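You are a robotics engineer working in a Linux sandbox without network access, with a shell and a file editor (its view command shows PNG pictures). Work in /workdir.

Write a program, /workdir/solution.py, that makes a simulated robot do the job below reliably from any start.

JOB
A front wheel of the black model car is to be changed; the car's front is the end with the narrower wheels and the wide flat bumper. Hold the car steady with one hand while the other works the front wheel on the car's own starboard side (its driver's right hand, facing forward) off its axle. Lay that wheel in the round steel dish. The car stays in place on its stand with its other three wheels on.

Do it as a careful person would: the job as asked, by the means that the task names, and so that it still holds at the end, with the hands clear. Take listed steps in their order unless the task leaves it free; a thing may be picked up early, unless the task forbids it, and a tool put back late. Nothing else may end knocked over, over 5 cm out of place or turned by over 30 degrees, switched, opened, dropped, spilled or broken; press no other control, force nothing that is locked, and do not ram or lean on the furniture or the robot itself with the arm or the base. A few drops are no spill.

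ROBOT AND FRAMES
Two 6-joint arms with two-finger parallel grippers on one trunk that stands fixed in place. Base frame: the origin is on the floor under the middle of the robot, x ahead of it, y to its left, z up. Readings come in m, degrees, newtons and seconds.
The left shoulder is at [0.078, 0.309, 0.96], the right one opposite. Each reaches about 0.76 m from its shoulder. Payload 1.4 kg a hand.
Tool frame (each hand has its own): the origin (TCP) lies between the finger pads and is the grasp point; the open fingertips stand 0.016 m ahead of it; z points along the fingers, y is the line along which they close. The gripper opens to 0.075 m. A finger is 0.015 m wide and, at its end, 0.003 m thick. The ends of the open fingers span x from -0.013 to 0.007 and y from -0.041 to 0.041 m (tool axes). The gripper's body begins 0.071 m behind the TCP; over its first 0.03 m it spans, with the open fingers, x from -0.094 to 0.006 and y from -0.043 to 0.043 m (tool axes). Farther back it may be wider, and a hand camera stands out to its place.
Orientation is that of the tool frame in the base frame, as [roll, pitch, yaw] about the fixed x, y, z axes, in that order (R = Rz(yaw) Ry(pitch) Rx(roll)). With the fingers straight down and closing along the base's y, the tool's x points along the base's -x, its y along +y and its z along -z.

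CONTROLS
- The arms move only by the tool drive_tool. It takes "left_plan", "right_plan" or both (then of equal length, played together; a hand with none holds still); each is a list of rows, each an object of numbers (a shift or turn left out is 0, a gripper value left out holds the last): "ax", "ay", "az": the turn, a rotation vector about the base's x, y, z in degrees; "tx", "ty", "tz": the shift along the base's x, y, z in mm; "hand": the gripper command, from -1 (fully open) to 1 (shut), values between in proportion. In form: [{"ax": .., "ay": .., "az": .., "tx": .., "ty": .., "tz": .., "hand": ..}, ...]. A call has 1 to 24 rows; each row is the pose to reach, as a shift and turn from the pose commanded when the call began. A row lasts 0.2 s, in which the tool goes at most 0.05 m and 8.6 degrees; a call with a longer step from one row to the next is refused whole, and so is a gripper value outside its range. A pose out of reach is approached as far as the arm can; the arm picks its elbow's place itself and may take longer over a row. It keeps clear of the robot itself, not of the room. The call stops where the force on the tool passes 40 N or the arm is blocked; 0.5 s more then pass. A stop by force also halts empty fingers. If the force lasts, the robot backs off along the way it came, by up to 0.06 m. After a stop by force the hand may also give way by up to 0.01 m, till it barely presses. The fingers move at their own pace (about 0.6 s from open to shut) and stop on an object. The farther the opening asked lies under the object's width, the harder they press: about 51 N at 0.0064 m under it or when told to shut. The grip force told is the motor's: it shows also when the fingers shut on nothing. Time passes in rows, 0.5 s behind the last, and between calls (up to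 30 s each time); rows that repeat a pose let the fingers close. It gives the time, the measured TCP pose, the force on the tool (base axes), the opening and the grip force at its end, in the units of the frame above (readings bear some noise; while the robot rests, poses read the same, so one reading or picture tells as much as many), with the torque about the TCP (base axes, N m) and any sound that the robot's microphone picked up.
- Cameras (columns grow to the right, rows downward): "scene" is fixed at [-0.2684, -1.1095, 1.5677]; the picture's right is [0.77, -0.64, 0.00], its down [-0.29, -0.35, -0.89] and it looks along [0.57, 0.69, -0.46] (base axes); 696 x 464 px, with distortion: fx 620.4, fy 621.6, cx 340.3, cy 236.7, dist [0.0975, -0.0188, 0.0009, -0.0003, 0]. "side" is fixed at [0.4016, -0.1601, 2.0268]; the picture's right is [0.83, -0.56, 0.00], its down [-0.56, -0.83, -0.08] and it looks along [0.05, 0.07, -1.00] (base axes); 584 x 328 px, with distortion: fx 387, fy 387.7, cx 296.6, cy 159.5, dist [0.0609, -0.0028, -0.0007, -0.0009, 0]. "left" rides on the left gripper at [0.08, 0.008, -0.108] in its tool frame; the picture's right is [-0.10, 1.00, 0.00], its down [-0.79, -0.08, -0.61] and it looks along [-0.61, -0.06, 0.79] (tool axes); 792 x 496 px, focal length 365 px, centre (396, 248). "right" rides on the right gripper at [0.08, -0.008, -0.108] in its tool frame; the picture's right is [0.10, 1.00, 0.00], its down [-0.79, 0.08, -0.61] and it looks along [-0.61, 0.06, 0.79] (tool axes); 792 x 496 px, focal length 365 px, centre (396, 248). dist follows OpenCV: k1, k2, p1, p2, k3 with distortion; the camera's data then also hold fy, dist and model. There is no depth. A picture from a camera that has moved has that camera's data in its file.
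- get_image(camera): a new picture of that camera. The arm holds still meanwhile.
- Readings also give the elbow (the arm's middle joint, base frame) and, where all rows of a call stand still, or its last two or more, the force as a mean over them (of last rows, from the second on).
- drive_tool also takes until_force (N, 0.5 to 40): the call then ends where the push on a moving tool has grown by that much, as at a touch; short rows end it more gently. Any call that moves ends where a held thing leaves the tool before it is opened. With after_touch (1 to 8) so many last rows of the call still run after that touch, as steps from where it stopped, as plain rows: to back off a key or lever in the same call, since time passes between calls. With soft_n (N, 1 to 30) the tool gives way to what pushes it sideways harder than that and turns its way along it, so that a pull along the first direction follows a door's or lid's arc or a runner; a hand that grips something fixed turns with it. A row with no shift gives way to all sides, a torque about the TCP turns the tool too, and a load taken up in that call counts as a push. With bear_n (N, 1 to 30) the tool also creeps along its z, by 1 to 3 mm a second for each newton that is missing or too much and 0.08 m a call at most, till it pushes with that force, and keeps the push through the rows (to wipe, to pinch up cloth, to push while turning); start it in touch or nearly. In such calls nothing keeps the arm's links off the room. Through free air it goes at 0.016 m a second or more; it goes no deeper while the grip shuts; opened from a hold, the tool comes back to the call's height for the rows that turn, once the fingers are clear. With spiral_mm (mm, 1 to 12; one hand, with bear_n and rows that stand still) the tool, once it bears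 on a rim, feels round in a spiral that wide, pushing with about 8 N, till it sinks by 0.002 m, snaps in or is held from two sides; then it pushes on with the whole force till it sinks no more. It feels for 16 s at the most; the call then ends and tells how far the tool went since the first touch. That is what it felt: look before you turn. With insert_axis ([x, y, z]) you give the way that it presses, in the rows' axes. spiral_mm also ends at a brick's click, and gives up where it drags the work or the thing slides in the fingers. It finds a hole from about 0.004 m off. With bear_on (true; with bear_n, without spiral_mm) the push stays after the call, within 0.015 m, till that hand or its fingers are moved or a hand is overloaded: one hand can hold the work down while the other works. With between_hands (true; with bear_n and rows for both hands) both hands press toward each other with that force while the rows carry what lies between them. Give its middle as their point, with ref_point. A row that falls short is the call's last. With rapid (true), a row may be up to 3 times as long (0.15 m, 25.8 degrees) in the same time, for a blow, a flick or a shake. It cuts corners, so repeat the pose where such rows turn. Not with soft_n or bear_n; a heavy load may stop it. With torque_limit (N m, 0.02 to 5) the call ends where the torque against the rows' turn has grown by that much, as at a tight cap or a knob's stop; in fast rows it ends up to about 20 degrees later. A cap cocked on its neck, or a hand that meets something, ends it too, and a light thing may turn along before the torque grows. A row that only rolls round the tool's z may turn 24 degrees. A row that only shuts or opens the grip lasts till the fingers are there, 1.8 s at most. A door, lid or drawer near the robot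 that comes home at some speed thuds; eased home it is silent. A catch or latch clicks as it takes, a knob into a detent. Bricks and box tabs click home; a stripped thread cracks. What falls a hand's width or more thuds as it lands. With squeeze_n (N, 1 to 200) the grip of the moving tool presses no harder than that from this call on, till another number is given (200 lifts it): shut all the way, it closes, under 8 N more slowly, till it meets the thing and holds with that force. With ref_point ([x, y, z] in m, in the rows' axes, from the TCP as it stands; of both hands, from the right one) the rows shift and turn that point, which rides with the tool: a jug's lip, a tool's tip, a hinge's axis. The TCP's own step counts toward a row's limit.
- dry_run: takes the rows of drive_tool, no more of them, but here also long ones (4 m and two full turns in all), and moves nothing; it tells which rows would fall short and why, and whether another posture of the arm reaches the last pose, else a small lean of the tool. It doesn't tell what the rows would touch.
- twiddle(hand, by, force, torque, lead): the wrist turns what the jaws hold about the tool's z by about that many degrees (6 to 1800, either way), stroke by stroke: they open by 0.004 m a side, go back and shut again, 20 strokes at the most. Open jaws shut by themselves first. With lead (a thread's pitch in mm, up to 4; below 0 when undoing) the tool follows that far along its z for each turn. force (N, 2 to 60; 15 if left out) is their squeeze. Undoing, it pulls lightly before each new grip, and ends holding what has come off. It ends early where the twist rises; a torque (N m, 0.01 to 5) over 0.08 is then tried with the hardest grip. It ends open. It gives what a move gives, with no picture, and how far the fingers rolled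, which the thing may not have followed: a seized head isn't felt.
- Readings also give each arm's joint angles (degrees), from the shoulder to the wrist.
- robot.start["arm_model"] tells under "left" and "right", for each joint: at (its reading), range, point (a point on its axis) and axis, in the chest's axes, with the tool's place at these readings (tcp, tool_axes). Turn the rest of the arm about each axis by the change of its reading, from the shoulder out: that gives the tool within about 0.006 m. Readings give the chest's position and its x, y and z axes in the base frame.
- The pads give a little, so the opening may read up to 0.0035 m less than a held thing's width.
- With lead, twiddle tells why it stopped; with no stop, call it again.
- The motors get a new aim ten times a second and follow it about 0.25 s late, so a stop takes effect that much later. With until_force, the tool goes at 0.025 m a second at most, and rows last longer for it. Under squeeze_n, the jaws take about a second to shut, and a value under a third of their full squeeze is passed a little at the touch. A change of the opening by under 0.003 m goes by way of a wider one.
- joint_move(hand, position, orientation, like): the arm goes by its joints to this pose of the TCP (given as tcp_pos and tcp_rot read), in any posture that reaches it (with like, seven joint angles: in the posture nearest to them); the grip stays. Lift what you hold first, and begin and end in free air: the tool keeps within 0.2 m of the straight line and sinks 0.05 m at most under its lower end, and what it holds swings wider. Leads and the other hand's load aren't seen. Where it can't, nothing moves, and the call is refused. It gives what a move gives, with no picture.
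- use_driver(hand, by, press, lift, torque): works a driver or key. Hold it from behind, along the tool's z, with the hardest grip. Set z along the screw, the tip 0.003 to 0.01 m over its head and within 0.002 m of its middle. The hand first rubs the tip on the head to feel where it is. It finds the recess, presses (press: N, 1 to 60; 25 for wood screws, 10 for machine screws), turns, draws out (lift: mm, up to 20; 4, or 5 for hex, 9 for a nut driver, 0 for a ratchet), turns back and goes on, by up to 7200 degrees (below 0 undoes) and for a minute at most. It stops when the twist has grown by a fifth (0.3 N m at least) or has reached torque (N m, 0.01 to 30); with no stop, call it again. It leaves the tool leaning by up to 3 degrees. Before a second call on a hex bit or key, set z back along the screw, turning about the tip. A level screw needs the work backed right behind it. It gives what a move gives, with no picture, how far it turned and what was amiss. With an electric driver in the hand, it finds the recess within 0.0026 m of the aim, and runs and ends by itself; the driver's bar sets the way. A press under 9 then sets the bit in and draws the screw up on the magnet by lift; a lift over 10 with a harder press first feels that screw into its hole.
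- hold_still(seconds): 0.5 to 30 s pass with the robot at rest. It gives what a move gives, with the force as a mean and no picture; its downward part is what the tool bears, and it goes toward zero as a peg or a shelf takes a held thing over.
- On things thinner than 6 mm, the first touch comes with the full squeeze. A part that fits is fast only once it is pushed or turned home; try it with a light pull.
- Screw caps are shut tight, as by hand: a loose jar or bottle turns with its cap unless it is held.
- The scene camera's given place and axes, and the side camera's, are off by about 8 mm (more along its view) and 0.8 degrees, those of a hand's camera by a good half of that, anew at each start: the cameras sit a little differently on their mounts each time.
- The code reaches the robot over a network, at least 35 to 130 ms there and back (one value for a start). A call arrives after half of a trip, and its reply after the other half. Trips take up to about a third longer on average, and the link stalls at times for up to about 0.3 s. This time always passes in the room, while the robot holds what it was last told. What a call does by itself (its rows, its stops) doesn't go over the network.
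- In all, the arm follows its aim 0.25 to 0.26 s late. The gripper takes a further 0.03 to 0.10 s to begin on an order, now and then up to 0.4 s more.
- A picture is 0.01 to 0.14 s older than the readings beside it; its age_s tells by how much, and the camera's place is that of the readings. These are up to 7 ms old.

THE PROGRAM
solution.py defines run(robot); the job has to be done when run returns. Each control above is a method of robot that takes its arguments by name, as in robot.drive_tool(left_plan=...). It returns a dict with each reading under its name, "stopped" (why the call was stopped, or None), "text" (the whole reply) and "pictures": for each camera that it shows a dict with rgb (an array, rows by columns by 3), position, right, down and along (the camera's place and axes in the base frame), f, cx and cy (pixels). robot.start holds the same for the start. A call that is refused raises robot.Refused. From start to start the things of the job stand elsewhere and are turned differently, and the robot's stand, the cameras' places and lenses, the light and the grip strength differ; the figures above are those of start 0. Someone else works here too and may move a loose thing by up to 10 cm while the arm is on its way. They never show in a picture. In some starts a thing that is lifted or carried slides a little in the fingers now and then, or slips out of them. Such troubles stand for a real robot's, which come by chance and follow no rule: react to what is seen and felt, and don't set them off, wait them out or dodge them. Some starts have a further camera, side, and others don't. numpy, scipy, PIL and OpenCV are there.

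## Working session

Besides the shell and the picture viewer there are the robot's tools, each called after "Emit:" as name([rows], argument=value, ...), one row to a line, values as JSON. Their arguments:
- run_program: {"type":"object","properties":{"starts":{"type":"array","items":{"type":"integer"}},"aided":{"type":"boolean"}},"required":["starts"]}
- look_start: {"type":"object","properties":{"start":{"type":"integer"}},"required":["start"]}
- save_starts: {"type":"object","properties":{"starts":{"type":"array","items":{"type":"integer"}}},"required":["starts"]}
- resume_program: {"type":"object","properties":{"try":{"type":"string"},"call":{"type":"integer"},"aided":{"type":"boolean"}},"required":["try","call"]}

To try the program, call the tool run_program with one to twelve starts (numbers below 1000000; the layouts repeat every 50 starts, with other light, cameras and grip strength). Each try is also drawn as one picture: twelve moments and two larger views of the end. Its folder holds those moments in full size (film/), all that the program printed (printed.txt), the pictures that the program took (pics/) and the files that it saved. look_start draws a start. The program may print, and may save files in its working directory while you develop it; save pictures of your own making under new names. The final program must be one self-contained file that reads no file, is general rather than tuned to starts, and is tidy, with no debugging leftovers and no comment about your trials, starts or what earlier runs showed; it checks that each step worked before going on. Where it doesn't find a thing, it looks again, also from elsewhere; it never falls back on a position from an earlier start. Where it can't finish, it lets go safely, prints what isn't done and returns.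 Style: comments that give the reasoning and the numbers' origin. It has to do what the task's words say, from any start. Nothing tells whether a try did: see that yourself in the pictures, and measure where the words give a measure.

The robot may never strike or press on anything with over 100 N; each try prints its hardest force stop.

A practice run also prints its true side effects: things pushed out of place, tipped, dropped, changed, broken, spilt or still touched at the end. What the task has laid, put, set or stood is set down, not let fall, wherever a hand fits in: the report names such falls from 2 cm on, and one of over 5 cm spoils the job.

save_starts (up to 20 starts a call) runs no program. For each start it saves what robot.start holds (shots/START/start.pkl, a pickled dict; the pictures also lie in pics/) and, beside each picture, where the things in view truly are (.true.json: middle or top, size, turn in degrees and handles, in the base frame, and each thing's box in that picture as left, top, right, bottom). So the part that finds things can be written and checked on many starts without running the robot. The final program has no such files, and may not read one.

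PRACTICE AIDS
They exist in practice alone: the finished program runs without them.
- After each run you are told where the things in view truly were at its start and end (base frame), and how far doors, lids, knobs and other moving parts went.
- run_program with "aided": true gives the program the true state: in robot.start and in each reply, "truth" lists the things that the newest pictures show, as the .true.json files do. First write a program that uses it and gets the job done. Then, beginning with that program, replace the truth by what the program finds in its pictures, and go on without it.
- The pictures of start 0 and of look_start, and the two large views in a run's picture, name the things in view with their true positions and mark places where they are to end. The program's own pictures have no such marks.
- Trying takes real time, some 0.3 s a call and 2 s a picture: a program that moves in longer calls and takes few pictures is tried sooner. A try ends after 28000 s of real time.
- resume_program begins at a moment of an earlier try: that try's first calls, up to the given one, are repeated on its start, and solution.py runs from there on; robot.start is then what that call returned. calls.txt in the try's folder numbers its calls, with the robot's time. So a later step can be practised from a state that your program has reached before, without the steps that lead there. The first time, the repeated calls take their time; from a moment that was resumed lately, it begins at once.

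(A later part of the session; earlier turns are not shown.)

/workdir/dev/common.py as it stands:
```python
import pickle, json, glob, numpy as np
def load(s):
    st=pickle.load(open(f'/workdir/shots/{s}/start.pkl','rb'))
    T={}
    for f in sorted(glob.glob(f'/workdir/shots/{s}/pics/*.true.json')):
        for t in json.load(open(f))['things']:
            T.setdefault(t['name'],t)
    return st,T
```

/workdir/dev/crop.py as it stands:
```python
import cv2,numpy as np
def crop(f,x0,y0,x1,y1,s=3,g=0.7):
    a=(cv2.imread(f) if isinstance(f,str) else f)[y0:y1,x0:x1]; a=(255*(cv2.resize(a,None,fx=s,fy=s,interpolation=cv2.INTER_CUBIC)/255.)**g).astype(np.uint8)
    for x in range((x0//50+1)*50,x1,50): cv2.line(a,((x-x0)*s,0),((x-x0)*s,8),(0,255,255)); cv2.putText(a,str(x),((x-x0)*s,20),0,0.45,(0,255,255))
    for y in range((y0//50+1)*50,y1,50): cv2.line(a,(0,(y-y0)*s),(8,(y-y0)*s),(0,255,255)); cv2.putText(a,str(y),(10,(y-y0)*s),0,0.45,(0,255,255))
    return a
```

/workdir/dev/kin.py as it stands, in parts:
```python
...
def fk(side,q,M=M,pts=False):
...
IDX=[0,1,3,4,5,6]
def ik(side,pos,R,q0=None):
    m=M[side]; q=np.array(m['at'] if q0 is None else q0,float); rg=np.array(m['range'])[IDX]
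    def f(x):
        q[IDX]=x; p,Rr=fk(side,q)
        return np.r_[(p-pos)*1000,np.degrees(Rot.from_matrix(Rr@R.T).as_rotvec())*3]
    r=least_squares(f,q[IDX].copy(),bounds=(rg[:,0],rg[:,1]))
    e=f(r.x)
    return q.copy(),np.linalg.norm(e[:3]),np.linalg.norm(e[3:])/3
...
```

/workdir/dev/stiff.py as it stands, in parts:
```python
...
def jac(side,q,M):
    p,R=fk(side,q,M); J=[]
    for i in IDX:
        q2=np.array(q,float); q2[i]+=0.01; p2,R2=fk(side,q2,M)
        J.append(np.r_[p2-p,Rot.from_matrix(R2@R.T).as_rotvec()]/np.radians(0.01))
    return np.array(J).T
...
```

View /workdir/pics/m1.png

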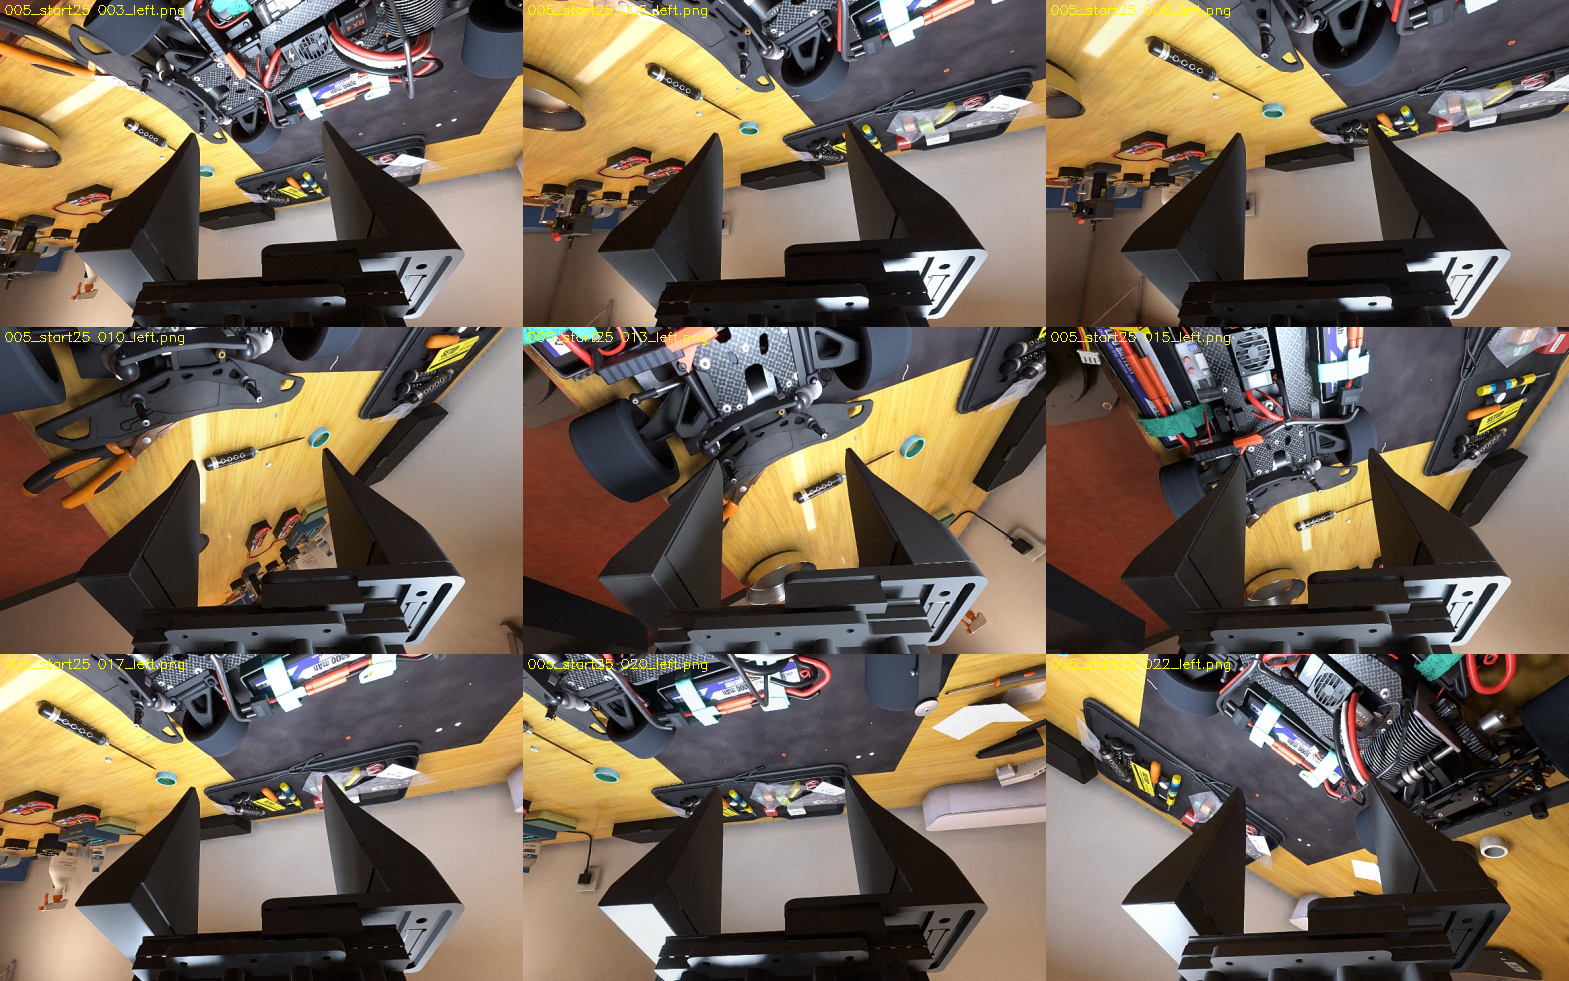

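View /workdir/pics/m2.png

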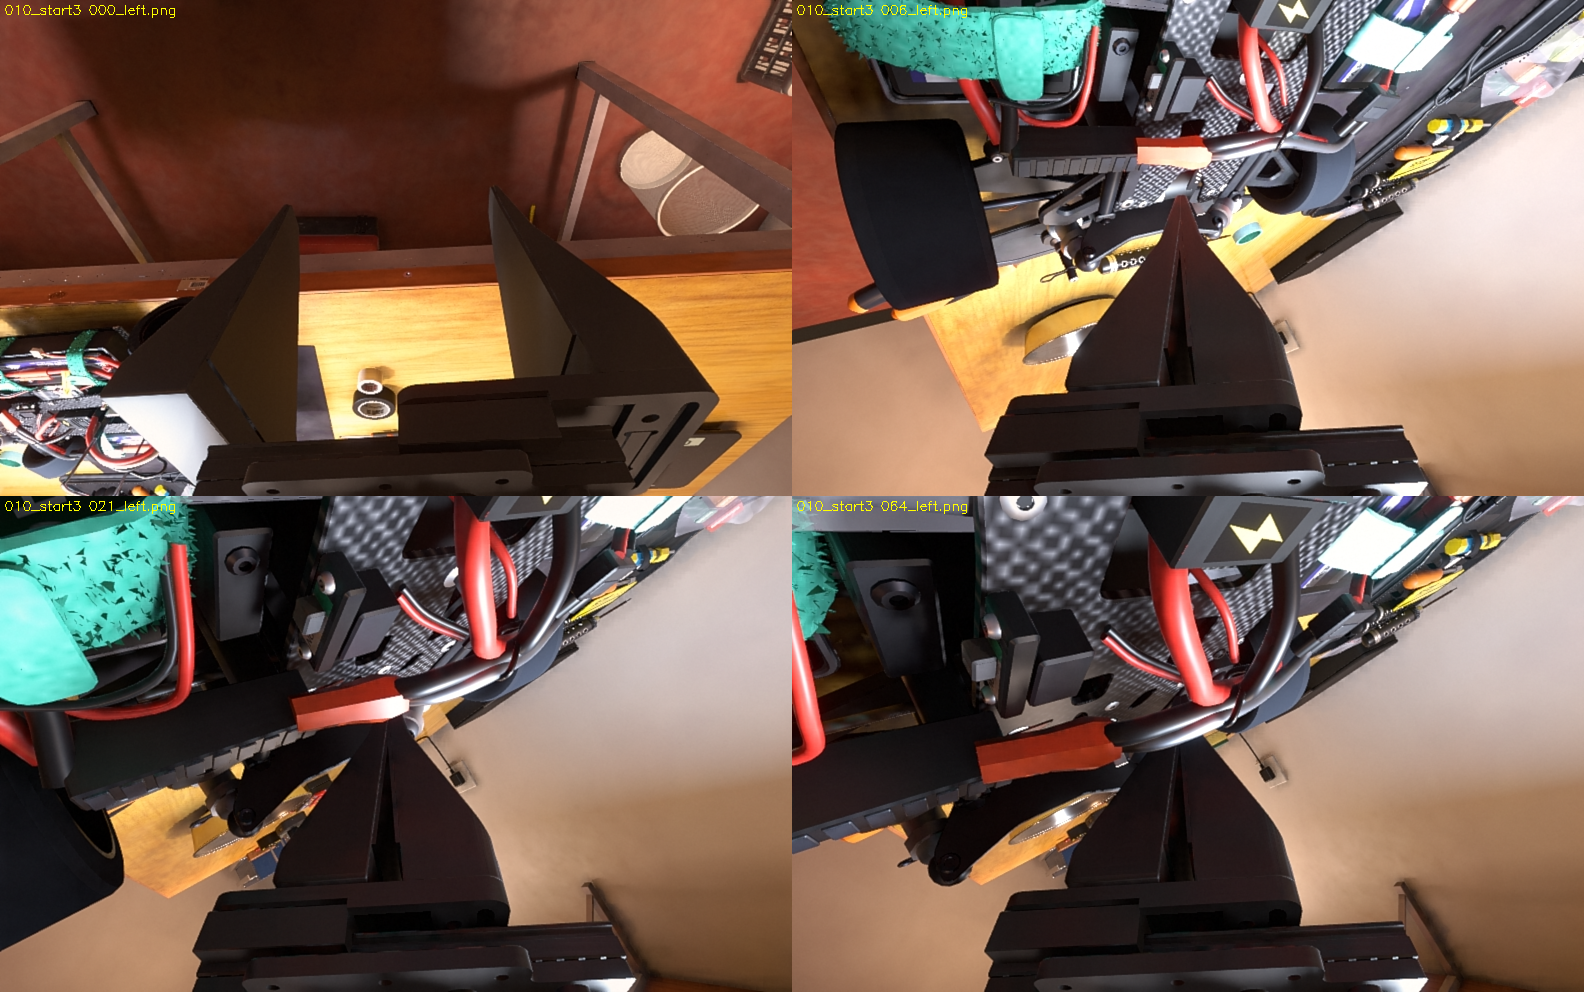

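```bash
cd /workdir; cat dev/stiff.py; grep -E "^(press|pull|grip)" runs/010_start3/printed.txt | cut -c1-200; grep -E "^\[\('" runs/010_start3/printed.txt | cut -c1-90; python - <<'E'
import sys; sys.path.insert(0,'dev')
from common import load
import pprint
pprint.pprint(load(0)[0]['arm_model']['left'],width=200)
E
```

```text
import pickle,re,sys
from kin import *
np.set_printoptions(precision=2,suppress=True,linewidth=200)
def jac(side,q,M):
    p,R=fk(side,q,M); J=[]
    for i in IDX:
        q2=np.array(q,float); q2[i]+=0.01; p2,R2=fk(side,q2,M)
        J.append(np.r_[p2-p,Rot.from_matrix(R2@R.T).as_rotvec()]/np.radians(0.01))
    return np.array(J).T
for run in sys.argv[1:]:
    L=pickle.load(open(f'../runs/{run}/log.pkl','rb')); Mm=L[0][1]['arm_model']
    mv=[r for t,r in L[1:] if 'left_tcp_pos' in r]
    lines=[l for l in open(f'../runs/{run}/printed.txt') if ' err ' in l]
    D={'left':[],'right':[]}
    for r,l in zip(mv,lines):
        side='left' if 'left t' in l else 'right'
        a=re.search(r'err \[(.*?)\] \[(.*?)\]',l); e=np.array(a[1].split(),float)/1000; er=np.array(a[2].split(),float)
        q=np.array(r[side+'_joint angles']); p,R=fk(side,q,Mm); J=jac(side,q,Mm)
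        dq=np.linalg.solve(J,np.r_[e,np.radians(er)]); tau=J.T@np.r_[r[side+'_contact_force'],r[side+'_torque']]
        D[side].append((dq,tau))
    for side,d in D.items():
        if len(d)<5: continue
        dq=np.array([x[0] for x in d]); tau=np.array([x[1] for x in d])
        for i in range(6):
            k,b=np.polyfit(tau[:,i],dq[:,i],1); print(run,side,i,'K',round(1/k,1),'bias deg',round(np.degrees(b),2),'corr',round(np.corrcoef(dq[:,i],tau[:,i])[0,1],2),'tau range',tau[:,i].min().round(2),tau[:,i].max().round(2),'dq',np.degrees([dq[:,i].min(),dq[:,i].max()]))
press left t 11.1 pos [ 0.5552 -0.0035  0.9469] err [0.1 0.7 7.6] [-0.2 -0.6  0.5] F [-0.2, -0.7, 1.6] T [-0.01, 0.02, 0.08] w 0.0 38.7 None []
press left t 12.3 pos [ 0.5551 -0.0031  0.9369] err [0.  1.1 7.6] [-0.2 -0.6  0.5] F [-0.3, -0.1, 2.8] T [0.04, 0.02, 0.06] w 0.0 38.4 None []
press left t 13.5 pos [ 0.5563 -0.0041  0.9303] err [ 1.2  0.1 11. ] [-0.4 -0.9  0.5] F [1.4, -1.9, 3.2] T [0.03, 0.08, 0.05] w 0.0 38.6 None []
press left t 14.8 pos [ 0.5597 -0.0065  0.9297] err [ 4.6 -2.3 20.4] [-1.1 -2.1  0.5] F [1.1, -0.9, 4.2] T [0.01, 0.08, 0.06] w 0.0 38.4 None []
press left t 16.0 pos [ 0.5626 -0.0079  0.9293] err [ 7.5 -3.7 30. ] [-1.8 -3.1  0.4] F [0.7, -1.3, 6.4] T [0.07, 0.15, 0.06] w 0.0 39.0 None []
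press left t 17.2 pos [ 0.5669 -0.0109  0.9286] err [11.8 -6.7 39.3] [-2.8 -4.8  0.4] F [2.4, -3.4, 8.7] T [0.0, 0.12, 0.01] w 0.0 38.5 None []
press left t 18.5 pos [ 0.5748 -0.0168  0.9279] err [ 19.7 -12.6  48.6] [-4.3 -7.1  0.4] F [0.6, -0.1, 6.6] T [0.01, 0.05, 0.04] w 0.0 38.2 None []
press left t 19.7 pos [ 0.5798 -0.0191  0.9272] err [ 24.7 -14.9  57.9] [-5.2 -8.7  0.3] F [-0.1, -1.5, 7.7] T [-0.04, 0.03, 0.05] w 0.0 38.4 None []
press left t 20.9 pos [ 0.584  -0.0219  0.9263] err [ 28.9 -17.7  67. ] [ -6.1 -10.2   0.2] F [-4.8, 3.2, 8.2] T [-0.01, 0.06, 0.04] w 0.0 38.7 None []
grip right t 30.1 pos [ 0.4715 -0.0436  0.9137] err [-2.2  0.5  2.9] [ 0.4 -0.4 -0.2] F [-4.2, -2.4, 0.8] T [0.07, 0.0, 0.0] w 0.0688 56.3 None []
pull right t 31.9 pos [ 0.4705 -0.0421  0.914 ] err [2.8 2.4 3.2] [ 0.4 -0.6 -0.1] F [3.6, 2.1, 0.2] T [-0.14, 0.32, 0.02] w 0.0688 56.5 None []
pull right t 33.6 pos [ 0.4695 -0.0412  0.9146] err [7.8 3.7 3.8] [ 1.3 -1.  -0.4] F [8.9, 4.6, -0.4] T [-0.04, 0.25, 0.05] w 0.0688 56.5 None []
pull right t 35.3 pos [ 0.4649 -0.0407  0.9146] err [9.2 4.6 3.8] [ 1.6 -1.1 -0.2] F [8.6, 4.2, 0.1] T [0.1, 0.07, -0.02] w 0.0688 56.3 None []
pull right t 37.0 pos [ 0.4582 -0.04    0.9144] err [8.5 5.6 3.6] [ 1.7 -1.   0.2] F [9.1, 4.6, -0.2] T [0.09, 0.1, 0.0] w 0.0688 56.8 None []
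pull right t 38.6 pos [ 0.451  -0.0388  0.9146] err [7.3 7.2 3.8] [ 1.7 -1.1  0.6] F [8.7, 5.2, -0.2] T [0.09, 0.12, 0.04] w 0.0688 56.8 None []
pull right t 40.3 pos [ 0.4442 -0.0381  0.9144] err [6.5 8.3 3.6] [ 1.8 -1.   0.9] F [7.9, 5.5, 0.6] T [0.14, -0.18, 0.06] w 0.0688 56.2 None []
pull right t 42.0 pos [ 0.442  -0.0388  0.9146] err [10.3  8.   3.8] [ 2.1 -1.1  0.5] F [12.7, 8.1, 0.3] T [0.02, 0.16, 0.09] w 0.0688 56.9 None []
pull right t 43.7 pos [ 0.4384 -0.041   0.9148] err [12.6  6.2  4. ] [ 2.  -1.2 -0.1] F [13.1, 7.2, 0.1] T [0.07, 0.17, 0.08] w 0.0688 57.0 None []
pull right t 45.4 pos [ 0.4334 -0.0441  0.9146] err [13.6  3.4  3.8] [ 1.9 -1.3 -0.7] F [14.1, 5.6, 0.3] T [0.11, 0.08, 0.08] w 0.0688 56.9 None []
pull right t 47.1 pos [ 0.4148 -0.048   0.908 ] err [ 1.  -0.1 -2.8] [ 0.2  0.4 -0. ] F [2.4, 0.6, 0.7] T [0.07, -0.06, -0.01] w 0.0688 57.4 None []
pull right t 48.8 pos [ 0.4087 -0.048   0.9067] err [ 0.9  0.3 -4.1] [-0.1  0.6  0.2] F [3.2, 1.6, 0.0] T [0.07, -0.03, 0.05] w 0.0688 57.0 None []
[('model car', [0.584, 0.069, 0.936], -90.0, 0), ('front wheel', [0.478, -0.047, 0.896], -
[('model car', [0.585, 0.069, 0.936], -90.0, 0), ('front wheel', [0.479, -0.048, 0.896], -
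[('model car', [0.585, 0.069, 0.936], -90.0, 0), ('front wheel', [0.681, -0.035, 0.896], 9
[('model car', [0.585, 0.069, 0.936], -90.0, 0), ('front wheel', [0.479, -0.048, 0.896], -
[('model car', [0.585, 0.069, 0.936], -90.0, 0), ('front wheel', [0.479, -0.048, 0.896], -
[('model car', [0.582, 0.068, 0.936], -91.0, 0), ('front wheel', [0.474, -0.047, 0.896], -
[('model car', [0.579, 0.066, 0.936], -93.0, 0), ('front wheel', [0.467, -0.046, 0.896], -
[('model car', [0.575, 0.064, 0.936], -94.0, 0), ('front wheel', [0.46, -0.045, 0.896], -8
[('model car', [0.571, 0.062, 0.936], -96.0, 0), ('front wheel', [0.453, -0.044, 0.896], -
[('model car', [0.57, 0.06, 0.936], -96.0, 0), ('front wheel', [0.452, -0.045, 0.896], -85
[('model car', [0.567, 0.057, 0.936], -96.0, 0), ('front wheel', [0.448, -0.047, 0.896], -
[('model car', [0.563, 0.053, 0.936], -97.0, 0), ('front wheel', [0.443, -0.051, 0.896], -
[('model car', [0.561, 0.051, 0.936], -97.0, 0), ('front wheel', [0.424, -0.054, 0.89], -8
[('model car', [0.561, 0.051, 0.936], -97.0, 0), ('front wheel', [0.417, -0.054, 0.889], -
{'at': [-28.15, 5.43, 0.0, 91.76, 82.58, 90.8, -27.97],
 'axis': [[0.0, 0.0, -1.0], [-0.4717, 0.8817, 0.0], [0.0, 0.0, 0.0], [-0.4717, 0.8817, 0.0], [-0.4717, 0.8817, 0.0], [0.8817, 0.4717, 0.0041], [0.003, -0.0142, 0.9999]],
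 'point': [[0.06, 0.3, -0.0409], [0.0776, 0.3094, 0.0], [0.0776, 0.3094, 0.0], [0.0997, 0.3212, 0.2628], [0.3206, 0.4394, 0.2917], [0.3557, 0.4582, 0.2178], [0.3208, 0.4401, 0.1824]],
 'range': [[-148.0, 173.0], [-88.0, 118.0], [0.0, 0.0], [2.0, 175.0], [-88.0, 88.0], [2.0, 178.0], [-118.0, 118.0]],
 'slides': [False, False, False, False, False, False, False],
 'tcp': [0.2764, 0.4418, 0.0515],
 'tool_axes': [[-1.0, -0.0031, 0.0029], [-0.003, 0.9999, 0.0142], [-0.003, 0.0142, -0.9999]]}
```

```bash
cd /workdir/dev; python stiff.py 010_start3 008_start3 007_start3; cat > /tmp/a.py <<'E'
import pickle,re,sys
sys.path.insert(0,'/workdir/dev')
from kin import *
sys.argv=sys.argv[:1]
from stiff import jac
for run in ['010_start3']:
    L=pickle.load(open(f'../runs/{run}/log.pkl','rb')); Mm=L[0][1]['arm_model']
    mv=[r for t,r in L[1:] if 'left_tcp_pos' in r]
    lines=[l for l in open(f'../runs/{run}/printed.txt') if ' err ' in l]
    for r,l in zip(mv,lines):
        side='left' if 'left t' in l else 'right'
        a=re.search(r'err \[(.*?)\] \[(.*?)\]',l); e=np.array(a[1].split(),float)/1000; er=np.array(a[2].split(),float)
        q=np.array(r[side+'_joint angles']); p,R=fk(side,q,Mm); J=jac(side,q,Mm)
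        qc,_,_=ik(side,p-e,Rot.from_rotvec(-er,degrees=True).as_matrix()@R,q)
        tau=J.T@np.r_[r[side+'_contact_force'],r[side+'_torque']]
        print(l.split()[0],side,(q-qc)[IDX],tau, (p-r[side+'_tcp_pos'])*1000)
E
python /tmp/a.py
```

```text
010_start3 left 0 K 573.9 bias deg -0.01 corr 0.37 tau range -0.66 0.97 dq [-0.28  0.12]
010_start3 left 1 K 207.8 bias deg -0.71 corr 0.91 tau range -5.02 1.05 dq [-2.26 -0.54]
010_start3 left 2 K 91.1 bias deg -0.33 corr 0.82 tau range -4.22 2.6 dq [-3.57  0.99]
010_start3 left 3 K 75.4 bias deg -0.87 corr 0.36 tau range -1.92 1.83 dq [-6.05  0.46]
010_start3 left 4 K -71.1 bias deg 0.5 corr -0.32 tau range -0.18 0.29 dq [-0.6   0.71]
010_start3 left 5 K 30.9 bias deg 0.11 corr 0.65 tau range -0.18 0.2 dq [-0.45  0.39]
010_start3 right 0 K 74.8 bias deg 0.02 corr 0.8 tau range -1.44 0.37 dq [-0.97  0.35]
010_start3 right 1 K -57.8 bias deg 0.18 corr -0.36 tau range -1.43 0.11 dq [-0.68  2.2 ]
010_start3 right 2 K 141.9 bias deg 0.08 corr 0.98 tau range -4.56 1.47 dq [-1.84  0.73]
010_start3 right 3 K 68.1 bias deg -0.56 corr 0.82 tau range -1.99 0.6 dq [-2.54  0.41]
010_start3 right 4 K 20.4 bias deg -0.32 corr 0.63 tau range -0.27 0.18 dq [-1.33  0.42]
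010_start3 right 5 K 78.2 bias deg 0.25 corr 0.66 tau range -0.05 0.32 dq [0.06 0.55]
008_start3 right 0 K 27.9 bias deg 23.71 corr 0.03 tau range -0.4 0.45 dq [ 0.29 42.55]
008_start3 right 1 K -7.7 bias deg -26.45 corr -0.14 tau range -0.68 0.71 dq [-43.04  -0.05]
008_start3 right 2 K -5.4 bias deg 37.99 corr -0.51 tau range -1.31 2.0 dq [ 0.15 58.91]
008_start3 right 3 K -7.9 bias deg 2.05 corr -0.69 tau range -0.78 1.06 dq [-3.26 17.13]
008_start3 right 4 K -1.5 bias deg 18.03 corr -0.65 tau range -0.43 0.28 dq [ 0.24 29.39]
008_start3 right 5 K 0.4 bias deg 18.22 corr 0.62 tau range -0.07 0.14 dq [ 0.4  38.82]
007_start3 left 0 K 246.7 bias deg 0.15 corr 0.52 tau range -0.92 0.29 dq [-0.32  0.28]
007_start3 left 1 K -212.0 bias deg -0.48 corr -0.82 tau range -0.87 1.76 dq [-0.85 -0.1 ]
007_start3 left 2 K 273.5 bias deg 0.19 corr 0.82 tau range -2.14 3.66 dq [-0.34  1.01]
007_start3 left 3 K -421.5 bias deg 0.3 corr -0.52 tau range -1.17 3.02 dq [-0.59  0.47]
007_start3 left 4 K -2272.9 bias deg 0.14 corr -0.02 tau range -0.1 0.31 dq [-0.2   0.27]
007_start3 left 5 K 171.4 bias deg 0.3 corr 0.31 tau range -0.04 0.39 dq [0.02 0.48]
left left [-0.23 -0.55  0.57  0.3  -0.6  -0.29] [-0.66  1.05  2.6   1.83  0.23 -0.18] [ 0.25  0.13 -0.07]
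right right [-0.26 -0.43 -0.11 -0.03 -0.38  0.19] [ 0.09 -1.43 -1.17 -0.61  0.06  0.05] [ 0.01 -0.1   0.05]
left left [-0.28 -0.73  0.63  0.38  0.37  0.36] [0.03 0.32 0.14 0.03 0.   0.1 ] [-0.04  0.15 -0.1 ]
left left [ 0.06 -0.98  1.02  0.22  0.57  0.37] [-0.28  0.83  1.96  1.67  0.13  0.2 ] [-0.07  0.01 -0.29]
press left [ 0.06 -0.67 -0.24  0.31  0.49  0.3 ] [ 0.33 -0.89 -0.64 -0.24 -0.04  0.07] [0.15 0.1  0.39]
press left [ 0.02 -0.81 -0.01  0.21  0.47  0.28] [ 0.08 -1.52 -0.98 -0.28  0.08 -0.  ] [ 0.09 -0.2   0.27]
press left [ 0.04 -0.83 -0.57  0.43  0.49  0.29] [ 0.47 -1.78 -1.63 -0.79 -0.08 -0.01] [-0.11 -0.23 -0.17]
press left [ 0.08 -1.25 -1.24  0.15  0.59  0.24] [ 0.05 -2.34 -1.86 -0.77  0.06 -0.02] [-0.07  0.16  0.36]
press left [ 0.01 -1.88 -1.7   0.    0.47  0.11] [ 0.38 -3.52 -2.62 -0.98  0.02 -0.05] [-0.38 -0.15 -0.57]
press left [ 0.05 -2.57 -1.53 -1.45  0.6   0.05] [ 0.97 -5.02 -4.22 -1.92 -0.18 -0.11] [0.18 0.02 0.53]
press left [ 0.12 -2.64 -1.89 -3.76  0.69  0.03] [-0.18 -3.82 -2.74 -1.07  0.18 -0.1 ] [0.27 0.43 0.3 ]
press left [ 0.04 -3.15 -1.98 -5.    0.69 -0.22] [ 0.76 -4.56 -3.32 -1.37 -0.07 -0.04] [-0.08 -0.31  0.3 ]
press left [ 0.04 -3.68 -2.01 -6.19  0.69 -0.38] [-0.17 -4.64 -2.04 -0.29  0.29 -0.03] [-0.03 -0.27  0.28]
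settle right [-0.07 -0.49 -0.07  0.37 -0.19  0.23] [-0.12 -0.08  0.2   0.09  0.07 -0.01] [0.18 0.26 0.3 ]
settle right [ 0.17 -0.45  0.63 -0.72  0.18  0.26] [-0.04  0.11  1.43  0.59  0.15 -0.05] [0.25 0.03 0.73]
settle right [ 0.26 -0.57  0.77 -0.73  0.26  0.3 ] [-0.17 -0.    1.05  0.44  0.15 -0.03] [ 0.09 -0.04  0.41]
settle right [ 0.29 -0.43  0.54 -0.63  0.29  0.32] [ 0.37 -0.1   0.78  0.3  -0.07  0.03] [-0.24 -0.05 -0.23]
settle right [ 0.3  -0.62  0.65 -0.55  0.29  0.35] [ 0.05 -0.21  1.47  0.6   0.12 -0.01] [ 0.24 -0.23  0.17]
settle right [ 0.35 -0.69  0.63 -0.52  0.38  0.25] [-0.01 -0.48  1.35  0.53  0.13 -0.04] [-0.27  0.06 -0.17]
grip right [ 0.31 -0.67  0.63 -0.43  0.42  0.33] [ 0.09 -0.19  1.09  0.46  0.01 -0.01] [0.24 0.39 0.09]
pull right [ 0.1   0.25 -0.51 -0.44  0.19  0.08] [-0.05  0.06 -0.99 -0.27 -0.08  0.03] [-0.13 -0.29 -0.37]
pull right [-0.24  1.12 -1.09 -1.45 -0.06  0.53] [-0.37 -0.04 -2.59 -1.02 -0.09  0.16] [-0.01 -0.09  0.18]
pull right [-0.4   1.44 -1.25 -1.87 -0.46  0.53] [-0.55 -0.47 -2.87 -1.28  0.03  0.26] [0.15 0.32 0.45]
pull right [-0.41  1.44 -1.19 -1.94 -0.89  0.46] [-0.54 -0.34 -2.93 -1.27 -0.    0.25] [-0.13  0.47  0.06]
pull right [-0.23  1.41 -1.05 -2.18 -1.05  0.28] [-0.2  -0.33 -2.93 -1.26 -0.15  0.27] [-0.02  0.26  0.08]
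pull right [-0.17  1.42 -1.01 -2.22 -1.32  0.28] [ 0.11 -0.93 -3.38 -1.63 -0.2   0.25] [ 0.21 -0.22  0.4 ]
pull right [-0.53  1.99 -1.52 -2.48 -1.35  0.45] [-0.14 -0.7  -4.56 -1.94 -0.27  0.31] [-0.1   0.14 -0.19]
pull right [-0.76  2.17 -1.74 -2.46 -0.95  0.48] [-0.58 -0.62 -4.44 -1.88 -0.13  0.32] [ 0.32 -0.17  0.3 ]
pull right [-1.01  2.12 -1.52 -2.64 -0.56  0.49] [-1.44 -0.79 -4.55 -1.99  0.18  0.28] [0.16 0.08 0.37]
pull right [-0.28  0.56 -0.06 -0.24 -0.44  0.25] [-0.4  -0.5  -1.05 -0.54  0.12  0.08] [0.28 0.42 0.59]
pull right [-0.27  0.79 -0.22 -0.02 -0.56  0.07] [-0.2  -0.25 -1.16 -0.56 -0.03  0.09] [0.03 0.51 0.08]
```

```bash
cd /workdir/dev; cat > /tmp/a.py <<'E'
import pickle,re,sys
sys.path.insert(0,'/workdir/dev')
from kin import *
runs=sys.argv[1:]
sys.argv=sys.argv[:1]
from stiff import jac
np.set_printoptions(precision=1)
K=np.array([80,80,80,10,10,10.])
for run in runs:
    L=pickle.load(open(f'../runs/{run}/log.pkl','rb')); Mm=L[0][1]['arm_model']
    mv=[r for t,r in L[1:] if 'left_tcp_pos' in r]
    lines=[l for l in open(f'../runs/{run}/printed.txt') if ' err ' in l]
    for r,l in zip(mv,lines):
        side='left' if 'left t' in l else 'right'
        a=re.search(r'err \[(.*?)\] \[(.*?)\]',l); e=np.array(a[1].split(),float)/1000; er=np.array(a[2].split(),float)
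        q=np.array(r[side+'_joint angles']); p,R=fk(side,q,Mm); J=jac(side,q,Mm)
        qc,_,_=ik(side,p-e,Rot.from_rotvec(-er,degrees=True).as_matrix()@R,q)
        W=np.linalg.solve(J.T,K*np.radians(q-qc)[IDX])
        print(l.split()[0],side,W, r[side+'_contact_force'],r[side+'_torque'],r.get(side+'_mean force'))
E
python /tmp/a.py 010_start3 | tail -32; grep -E "^(press|pull|grip|bear)" runs/008_start3/printed.txt | cut -c1-200 | head -8; python - <<'E'
import pickle
L=pickle.load(open('/workdir/runs/010_start3/log.pkl','rb'))
print([r['text'] for t,r in L if t=='pull'][8])
E
```

```text
left left [-4.8  4.1 -5.5 -1.  -1.5 -0.2] [-4.6, 4.6, -5.6] [-0.06, 0.02, -0.07] None
right right [-0.1 -2.2  2.7  0.1  0.5  0.3] [-0.9, -0.5, 4.3] [-0.03, 0.08, 0.02] None
left left [-8.4  6.7 -4.3 -1.5 -2.2 -0.3] [0.3, -0.5, -0.4] [0.04, 0.08, 0.11] None
left left [-16.6  11.   -5.9  -2.5  -4.1  -0.5] [-5.8, 4.0, -1.3] [0.01, 0.05, 0.06] [-7.94, 5.25, -2.28]
press left [-1.6  0.7  1.5 -0.  -0.1  0.1] [-0.2, -0.7, 1.6] [-0.01, 0.02, 0.08] None
press left [-4.6  2.8  0.4 -0.5 -0.9 -0.1] [-0.3, -0.1, 2.8] [0.04, 0.02, 0.06] None
press left [ 0.9 -1.   3.4  0.4  0.6  0.2] [1.4, -1.9, 3.2] [0.03, 0.08, 0.05] None
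press left [ 4.7 -3.8  6.5  1.1  1.8  0.3] [1.1, -0.9, 4.2] [0.01, 0.08, 0.06] None
press left [ 5.5 -4.   8.7  1.3  2.2  0.3] [0.7, -1.3, 6.4] [0.07, 0.15, 0.06] None
press left [-0.6  0.   7.6  0.3  0.7  0.1] [2.4, -3.4, 8.7] [0.0, 0.12, 0.01] None
press left [ 1.1 -1.4  7.7  0.4  0.7  0.2] [0.6, -0.1, 6.6] [0.01, 0.05, 0.04] None
press left [-1.   0.5  7.8  0.   0.2  0. ] [-0.1, -1.5, 7.7] [-0.04, 0.03, 0.05] None
press left [-4.   2.5  7.9 -0.4 -0.5 -0.1] [-4.8, 3.2, 8.2] [-0.01, 0.06, 0.04] None
settle right [-1.4 -1.8  3.4 -0.1  0.5  0.1] [-0.6, -0.9, 0.5] [0.0, 0.05, 0.0] None
settle right [-4.9 -3.1 -0.2  0.5 -0.8  0.1] [-4.2, -2.8, 0.0] [0.05, -0.09, -0.08] None
settle right [-6.3 -3.6 -0.   0.5 -1.   0.1] [-3.1, -2.5, 0.3] [0.05, -0.02, -0.04] None
settle right [-4.9 -2.2 -0.   0.4 -0.8 -0. ] [-3.3, -1.2, 0.4] [0.07, -0.04, -0.03] None
settle right [-6.3 -2.9  0.6  0.4 -0.8 -0. ] [-5.5, -3.2, 0.9] [0.07, -0.06, -0.09] None
settle right [-6.6 -2.7  0.9  0.3 -0.8 -0.1] [-5.8, -3.5, 1.5] [0.06, -0.07, -0.06] None
grip right [-6.5 -2.8  0.9  0.3 -0.8 -0.1] [-4.2, -2.4, 0.8] [0.07, 0.0, 0.0] [-3.53, -1.9, 1.33]
pull right [ 3.1  2.8 -0.2 -0.3  0.3 -0.2] [3.6, 2.1, 0.2] [-0.14, 0.32, 0.02] [4.32, 2.24, 1.2]
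pull right [ 9.7  5.7 -3.1 -0.3  0.5 -0.2] [8.9, 4.6, -0.4] [-0.04, 0.25, 0.05] [9.99, 4.63, 0.04]
pull right [12.   6.4 -4.5 -0.2  0.5 -0. ] [8.6, 4.2, 0.1] [0.1, 0.07, -0.02] [9.59, 5.17, 0.02]
pull right [11.9  6.  -4.8 -0.1  0.5  0.1] [9.1, 4.6, -0.2] [0.09, 0.1, 0.0] [9.6, 5.38, -0.03]
pull right [10.6  6.1 -5.2 -0.1  0.2  0.1] [8.7, 5.2, -0.2] [0.09, 0.12, 0.04] [10.05, 6.0, -0.31]
pull right [10.4  6.1 -5.5 -0.   0.1  0.1] [7.9, 5.5, 0.6] [0.14, -0.18, 0.06] [8.84, 5.96, -0.38]
pull right [15.7  8.3 -7.1 -0.1  0.5  0.2] [12.7, 8.1, 0.3] [0.02, 0.16, 0.09] [14.42, 7.78, -0.51]
pull right [17.8  9.1 -7.5 -0.2  0.6  0.1] [13.1, 7.2, 0.1] [0.07, 0.17, 0.08] [13.49, 6.71, -0.43]
pull right [17.2  7.5 -8.  -0.   0.4  0.2] [14.1, 5.6, 0.3] [0.11, 0.08, 0.08] [13.86, 6.36, -0.26]
pull right [ 3.2  0.7 -2.6  0.2 -0.   0.2] [2.4, 0.6, 0.7] [0.07, -0.06, -0.01] [2.82, 1.22, -0.14]
pull right [ 4.8  2.1 -3.1  0.   0.2  0.1] [3.2, 1.6, 0.0] [0.07, -0.03, 0.05] [3.8, 2.1, -0.21]
t: 45.4
left_tcp_pos: [0.5765, -0.0303, 0.9243]
left_tcp_rot: [144.8, 39.9, 99.0]
left_contact_force: [-4.0, -0.5, 9.2]
left_mean force: [-4.0, 0.04, 8.89]
left_torque: [-0.03, -0.12, 0.0]
left_width: 0.0
left_gripper_force: 38.6
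left_joint angles: [35.3, 43.4, 0.0, 71.5, 14.0, 91.6, -33.3]
left_elbow: [0.224, 0.184, 1.1521]
right_tcp_pos: [0.4334, -0.0441, 0.9146]
right_tcp_rot: [131.4, 53.1, 141.4]
right_contact_force: [14.1, 5.6, 0.3]
right_mean force: [13.86, 6.36, -0.26]
right_torque: [0.11, 0.08, 0.08]
right_width: 0.0688
right_gripper_force: 56.9
right_joint angles: [38.5, 9.9, 0.0, 137.1, -32.0, 110.4, 38.6]
right_elbow: [0.1111, -0.2589, 1.2197]
right joints allow a turn about the tool's z of: [80.0, -160.0]
chest position: [-0.0, 0.0003, 0.96]
chest axes: [[1.0, 0.0, 0.0001], [0.0, 1.0, -0.0001], [-0.0001, 0.0001, 1.0]]grep: runs/008_start3/printed.txt: No such file or directory
```

```bash
cd /workdir; for r in 006_start3 007_start3 008_start3; do echo $r; grep -E "^(pull|grip|bear|press|\[\(|car|CAR)" runs/$r/printed.txt | cut -c1-150 | head -34; done; python - <<'E'
import sys; sys.path.insert(0,'dev')
from common import load
import numpy as np
P=np.array([load(s)[0]['left_tcp_pos']+load(s)[0]['right_tcp_pos']+load(s)[0]['chest position'] for s in range(50)]); print(P.min(0),P.max(0))
E
```

```text
006_start3
grip right t 28.0 pos [ 0.4693 -0.0399  0.9109] err [-0.3  1.9  3.6] [ 0.1 -0.2 -0.1] F [-0.5, -0.2, 2.6] T [0.03, 0.17, 0.02] w 0.0688 56.7 None []
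pull right t 29.6 pos [ 0.468  -0.0384  0.9108] err [4.3 3.8 3.5] [ 0.4 -0.5  0.1] F [4.0, 3.8, 1.1] T [-0.12, 0.4, 0.0] w 0.0688 56.2 None []
pull right t 31.1 pos [ 0.4671 -0.0379  0.9112] err [9.4 4.6 3.9] [ 1.2 -1.2  0.1] F [6.6, 4.0, -0.1] T [-0.05, 0.26, 0.03] w 0.0688 56.6 None []
pull right t 32.6 pos [ 0.4644 -0.0368  0.9113] err [12.7  6.1  4. ] [ 2.1 -1.5 -0.2] F [8.4, 4.2, 0.6] T [0.02, 0.23, 0.04] w 0.0688 57.0 None []
pull right t 34.0 pos [ 0.4582 -0.0358  0.9112] err [12.5  7.5  3.9] [ 2.4 -1.7 -0.1] F [9.3, 3.3, 0.4] T [0.06, 0.14, 0.03] w 0.0688 56.2 None []
pull right t 35.5 pos [ 0.4492 -0.0334  0.9113] err [ 9.5 10.3  4. ] [ 2.5 -1.6  0.3] F [6.3, 4.2, 0.1] T [0.1, -0.17, 0.08] w 0.0688 56.6 None []
pull right t 37.0 pos [ 0.4441 -0.032   0.9112] err [10.4 12.1  3.9] [ 2.8 -1.6  0.6] F [7.5, 5.6, -0.6] T [0.09, -0.09, 0.03] w 0.0688 56.2 None []
pull right t 38.5 pos [ 0.4378 -0.0306  0.9111] err [10.1 13.8  3.8] [ 3.1 -1.5  0.7] F [7.9, 5.1, 0.3] T [0.1, -0.07, 0.12] w 0.0688 56.4 None []
pull right t 40.0 pos [ 0.4315 -0.0297  0.9113] err [ 9.8 15.1  4. ] [ 3.3 -1.4  0.9] F [6.9, 5.5, 0.0] T [0.15, -0.07, 0.09] w 0.0688 55.9 None []
pull right t 41.5 pos [ 0.4254 -0.0291  0.9111] err [ 9.7 16.1  3.8] [ 3.5 -1.4  1.1] F [8.1, 5.2, 0.1] T [0.15, -0.11, 0.14] w 0.0688 56.8 None []
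pull right t 43.0 pos [ 0.4186 -0.0288  0.9112] err [ 8.8 16.8  3.9] [ 3.8 -1.3  1.2] F [7.8, 5.3, 0.5] T [0.12, -0.13, 0.12] w 0.0688 56.8 None []
007_start3
[('model car', [0.586, 0.069, 0.936], -89.0, 0), ('front wheel', [0.481, -0.049, 0.896], -86.0, 90)] L [0.5727, -0.0257, 0.9275] [-0.6, -1.0, 10.5]
008_start3
grip right t 37.6 pos [ 0.422  -0.0475  0.9101] err [-310.4  -25.2  -28.3] [ 0.3 -0.6 -0.2] F [-2.8, -1.7, 0.9] T [0.01, 0.01, 0.0] w 0.0 38.8 None []
pull right t 39.2 pos [ 0.4189 -0.0472  0.9077] err [-307.5  -24.5  -30.7] [-0.  -0.2  0. ] F [2.2, 1.4, -0.5] T [-0.02, 0.02, 0.06] w 0.0 38.7 None [
[('model car', [0.588, 0.067, 0.936], -88.0, 0), ('front wheel', [0.485, -0.052, 0.896], -85.0, 90), ('front wheel', [0.687, -0.034, 0.896], 95.0, 90)
pull right t 40.7 pos [ 0.4118 -0.0485  0.9032] err [-308.6  -25.5  -35.2] [-0.5  0.2  0.2] F [2.7, 3.0, -0.2] T [0.0, 0.03, 0.07] w 0.0 38.7 None []
[('model car', [0.588, 0.067, 0.936], -88.0, 0), ('front wheel', [0.485, -0.052, 0.896], -85.0, 90), ('front wheel', [0.687, -0.034, 0.896], 95.0, 90)
pull right t 42.2 pos [ 0.4069 -0.048   0.9044] err [-307.5  -24.6  -34. ] [-0.3 -0.   0.1] F [3.3, 3.5, -2.5] T [0.02, -0.02, 0.04] w 0.0 38.3 None [
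[('model car', [0.588, 0.067, 0.936], -88.0, 0), ('front wheel', [0.485, -0.052, 0.896], -85.0, 90), ('front wheel', [0.687, -0.034, 0.896], 95.0, 90)
pull right t 43.7 pos [ 0.4013 -0.0479  0.9051] err [-307.1  -24.1  -33.3] [-0.2 -0.1  0.2] F [2.7, 1.9, -0.8] T [0.03, -0.04, 0.06] w 0.0 38.7 None [
[('model car', [0.588, 0.067, 0.936], -88.0, 0), ('front wheel', [0.485, -0.052, 0.896], -85.0, 90), ('front wheel', [0.687, -0.034, 0.896], 95.0, 90)
pull right t 45.2 pos [ 0.3962 -0.0474  0.9056] err [-306.2  -23.2  -32.8] [-0.  -0.2  0.2] F [3.7, 2.5, -0.2] T [0.02, 0.0, 0.05] w 0.0 38.2 None []
[('model car', [0.588, 0.067, 0.936], -88.0, 0), ('front wheel', [0.485, -0.052, 0.896], -85.0, 90), ('front wheel', [0.687, -0.034, 0.896], 95.0, 90)
pull right t 46.6 pos [ 0.3897 -0.0489  0.905 ] err [-306.7  -24.4  -33.4] [-0.2 -0.1  0.2] F [3.4, 1.9, -0.2] T [0.02, 0.01, 0.07] w 0.0 38.8 None []
[('model car', [0.588, 0.067, 0.936], -88.0, 0), ('front wheel', [0.485, -0.053, 0.896], -85.0, 90), ('front wheel', [0.688, -0.034, 0.896], 95.0, 90)
pull right t 48.1 pos [ 0.384  -0.0493  0.9055] err [-306.4  -24.4  -32.9] [-0.1 -0.1  0.1] F [3.0, 1.8, -0.6] T [0.04, 0.03, 0.06] w 0.0 38.5 None []
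[('model car', [0.588, 0.067, 0.936], -88.0, 0), ('front wheel', [0.486, -0.053, 0.896], -85.0, 90), ('front wheel', [0.688, -0.034, 0.896], 95.0, 90)
pull right t 49.6 pos [ 0.3774 -0.0491  0.9053] err [-307.1  -23.8  -33.1] [-0.2 -0.1  0.2] F [2.4, 1.7, -0.9] T [0.04, -0.03, 0.04] w 0.0 38.5 None [
[('model car', [0.588, 0.067, 0.936], -88.0, 0), ('front wheel', [0.486, -0.053, 0.896], -85.0, 90), ('front wheel', [0.688, -0.034, 0.896], 95.0, 90)
pull right t 51.1 pos [ 0.3715 -0.05    0.9054] err [-307.   -24.3  -33. ] [-0.2 -0.1  0.2] F [3.6, 2.3, -1.3] T [0.01, 0.0, 0.07] w 0.0 38.2 None []
[('model car', [0.588, 0.067, 0.936], -88.0, 0), ('front wheel', [0.486, -0.053, 0.896], -85.0, 90), ('front wheel', [0.688, -0.034, 0.896], 95.0, 90)
pull right t 52.6 pos [ 0.365  -0.0501  0.9057] err [-307.5  -24.1  -32.7] [-0.1 -0.1  0.1] F [3.1, 1.8, -0.4] T [0.02, 0.02, 0.04] w 0.0 38.7 None []
[('model car', [0.588, 0.067, 0.936], -88.0, 0), ('front wheel', [0.486, -0.053, 0.896], -85.0, 90), ('front wheel', [0.688, -0.034, 0.896], 95.0, 90)
pull right t 54.1 pos [ 0.3596 -0.0502  0.9066] err [-306.9  -23.8  -31.8] [-0.  -0.2  0.1] F [2.0, 1.3, -0.2] T [-0.02, 0.02, 0.05] w 0.0 38.2 None [
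[('model car', [0.588, 0.067, 0.936], -88.0, 0), ('front wheel', [0.486, -0.053, 0.896], -85.0, 90), ('front wheel', [0.688, -0.034, 0.896], 95.0, 90)
[ 2.4520e-01  9.5700e-02  1.0102e+00  2.4080e-01 -1.7910e-01  1.0132e+00
 -2.0000e-04 -3.0000e-04  9.5970e-01] [ 3.0660e-01  4.8180e-01  1.0204e+00  3.0770e-01 -6.7000e-02  1.0342e+00
  2.0000e-04  3.0000e-04  9.6020e-01]
```

```bash
cd /workdir; ls runs/010_start3/pics/*scene.png runs/010_start3/pics/*side.png runs/010_start3/film | tr '\n' ' '; python - <<'E'
import sys; sys.path.insert(0,'dev')
from crop import *
import glob
f=sorted(glob.glob('runs/010_start3/film/*'))
print(cv2.imread(f[3]).shape)
a=crop(f[3],150,90,400,290,3)
s=sorted(glob.glob('runs/010_start3/pics/*scene.png'))
b=crop(s[1],130,100,380,300,3)
s=sorted(glob.glob('runs/010_start3/pics/*side.png'))
c=crop(s[3],200,60,350,180,5); d=crop(s[5],200,60,350,180,5)
cv2.imwrite('pics/m1.png',np.vstack([np.hstack([a,b]),np.hstack([c,d])]))
E
```

```text
runs/010_start3/pics/000_scene.png runs/010_start3/pics/000_side.png runs/010_start3/pics/011_side.png runs/010_start3/pics/016_side.png runs/010_start3/pics/020_side.png runs/010_start3/pics/036_scene.png runs/010_start3/pics/038_side.png runs/010_start3/pics/040_side.png runs/010_start3/pics/042_side.png runs/010_start3/pics/045_side.png runs/010_start3/pics/047_side.png runs/010_start3/pics/049_side.png runs/010_start3/pics/052_side.png runs/010_start3/pics/054_side.png runs/010_start3/pics/056_side.png runs/010_start3/pics/059_side.png runs/010_start3/pics/061_side.png runs/010_start3/pics/063_scene.png  runs/010_start3/film: 00_0s.png 01_6s.png 02_11s.png 03_17s.png 04_24s.png 05_30s.png 06_30s.png 07_35s.png 08_40s.png 09_45s.png 10_49s.png 11_49s.png (400, 640, 3)
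```

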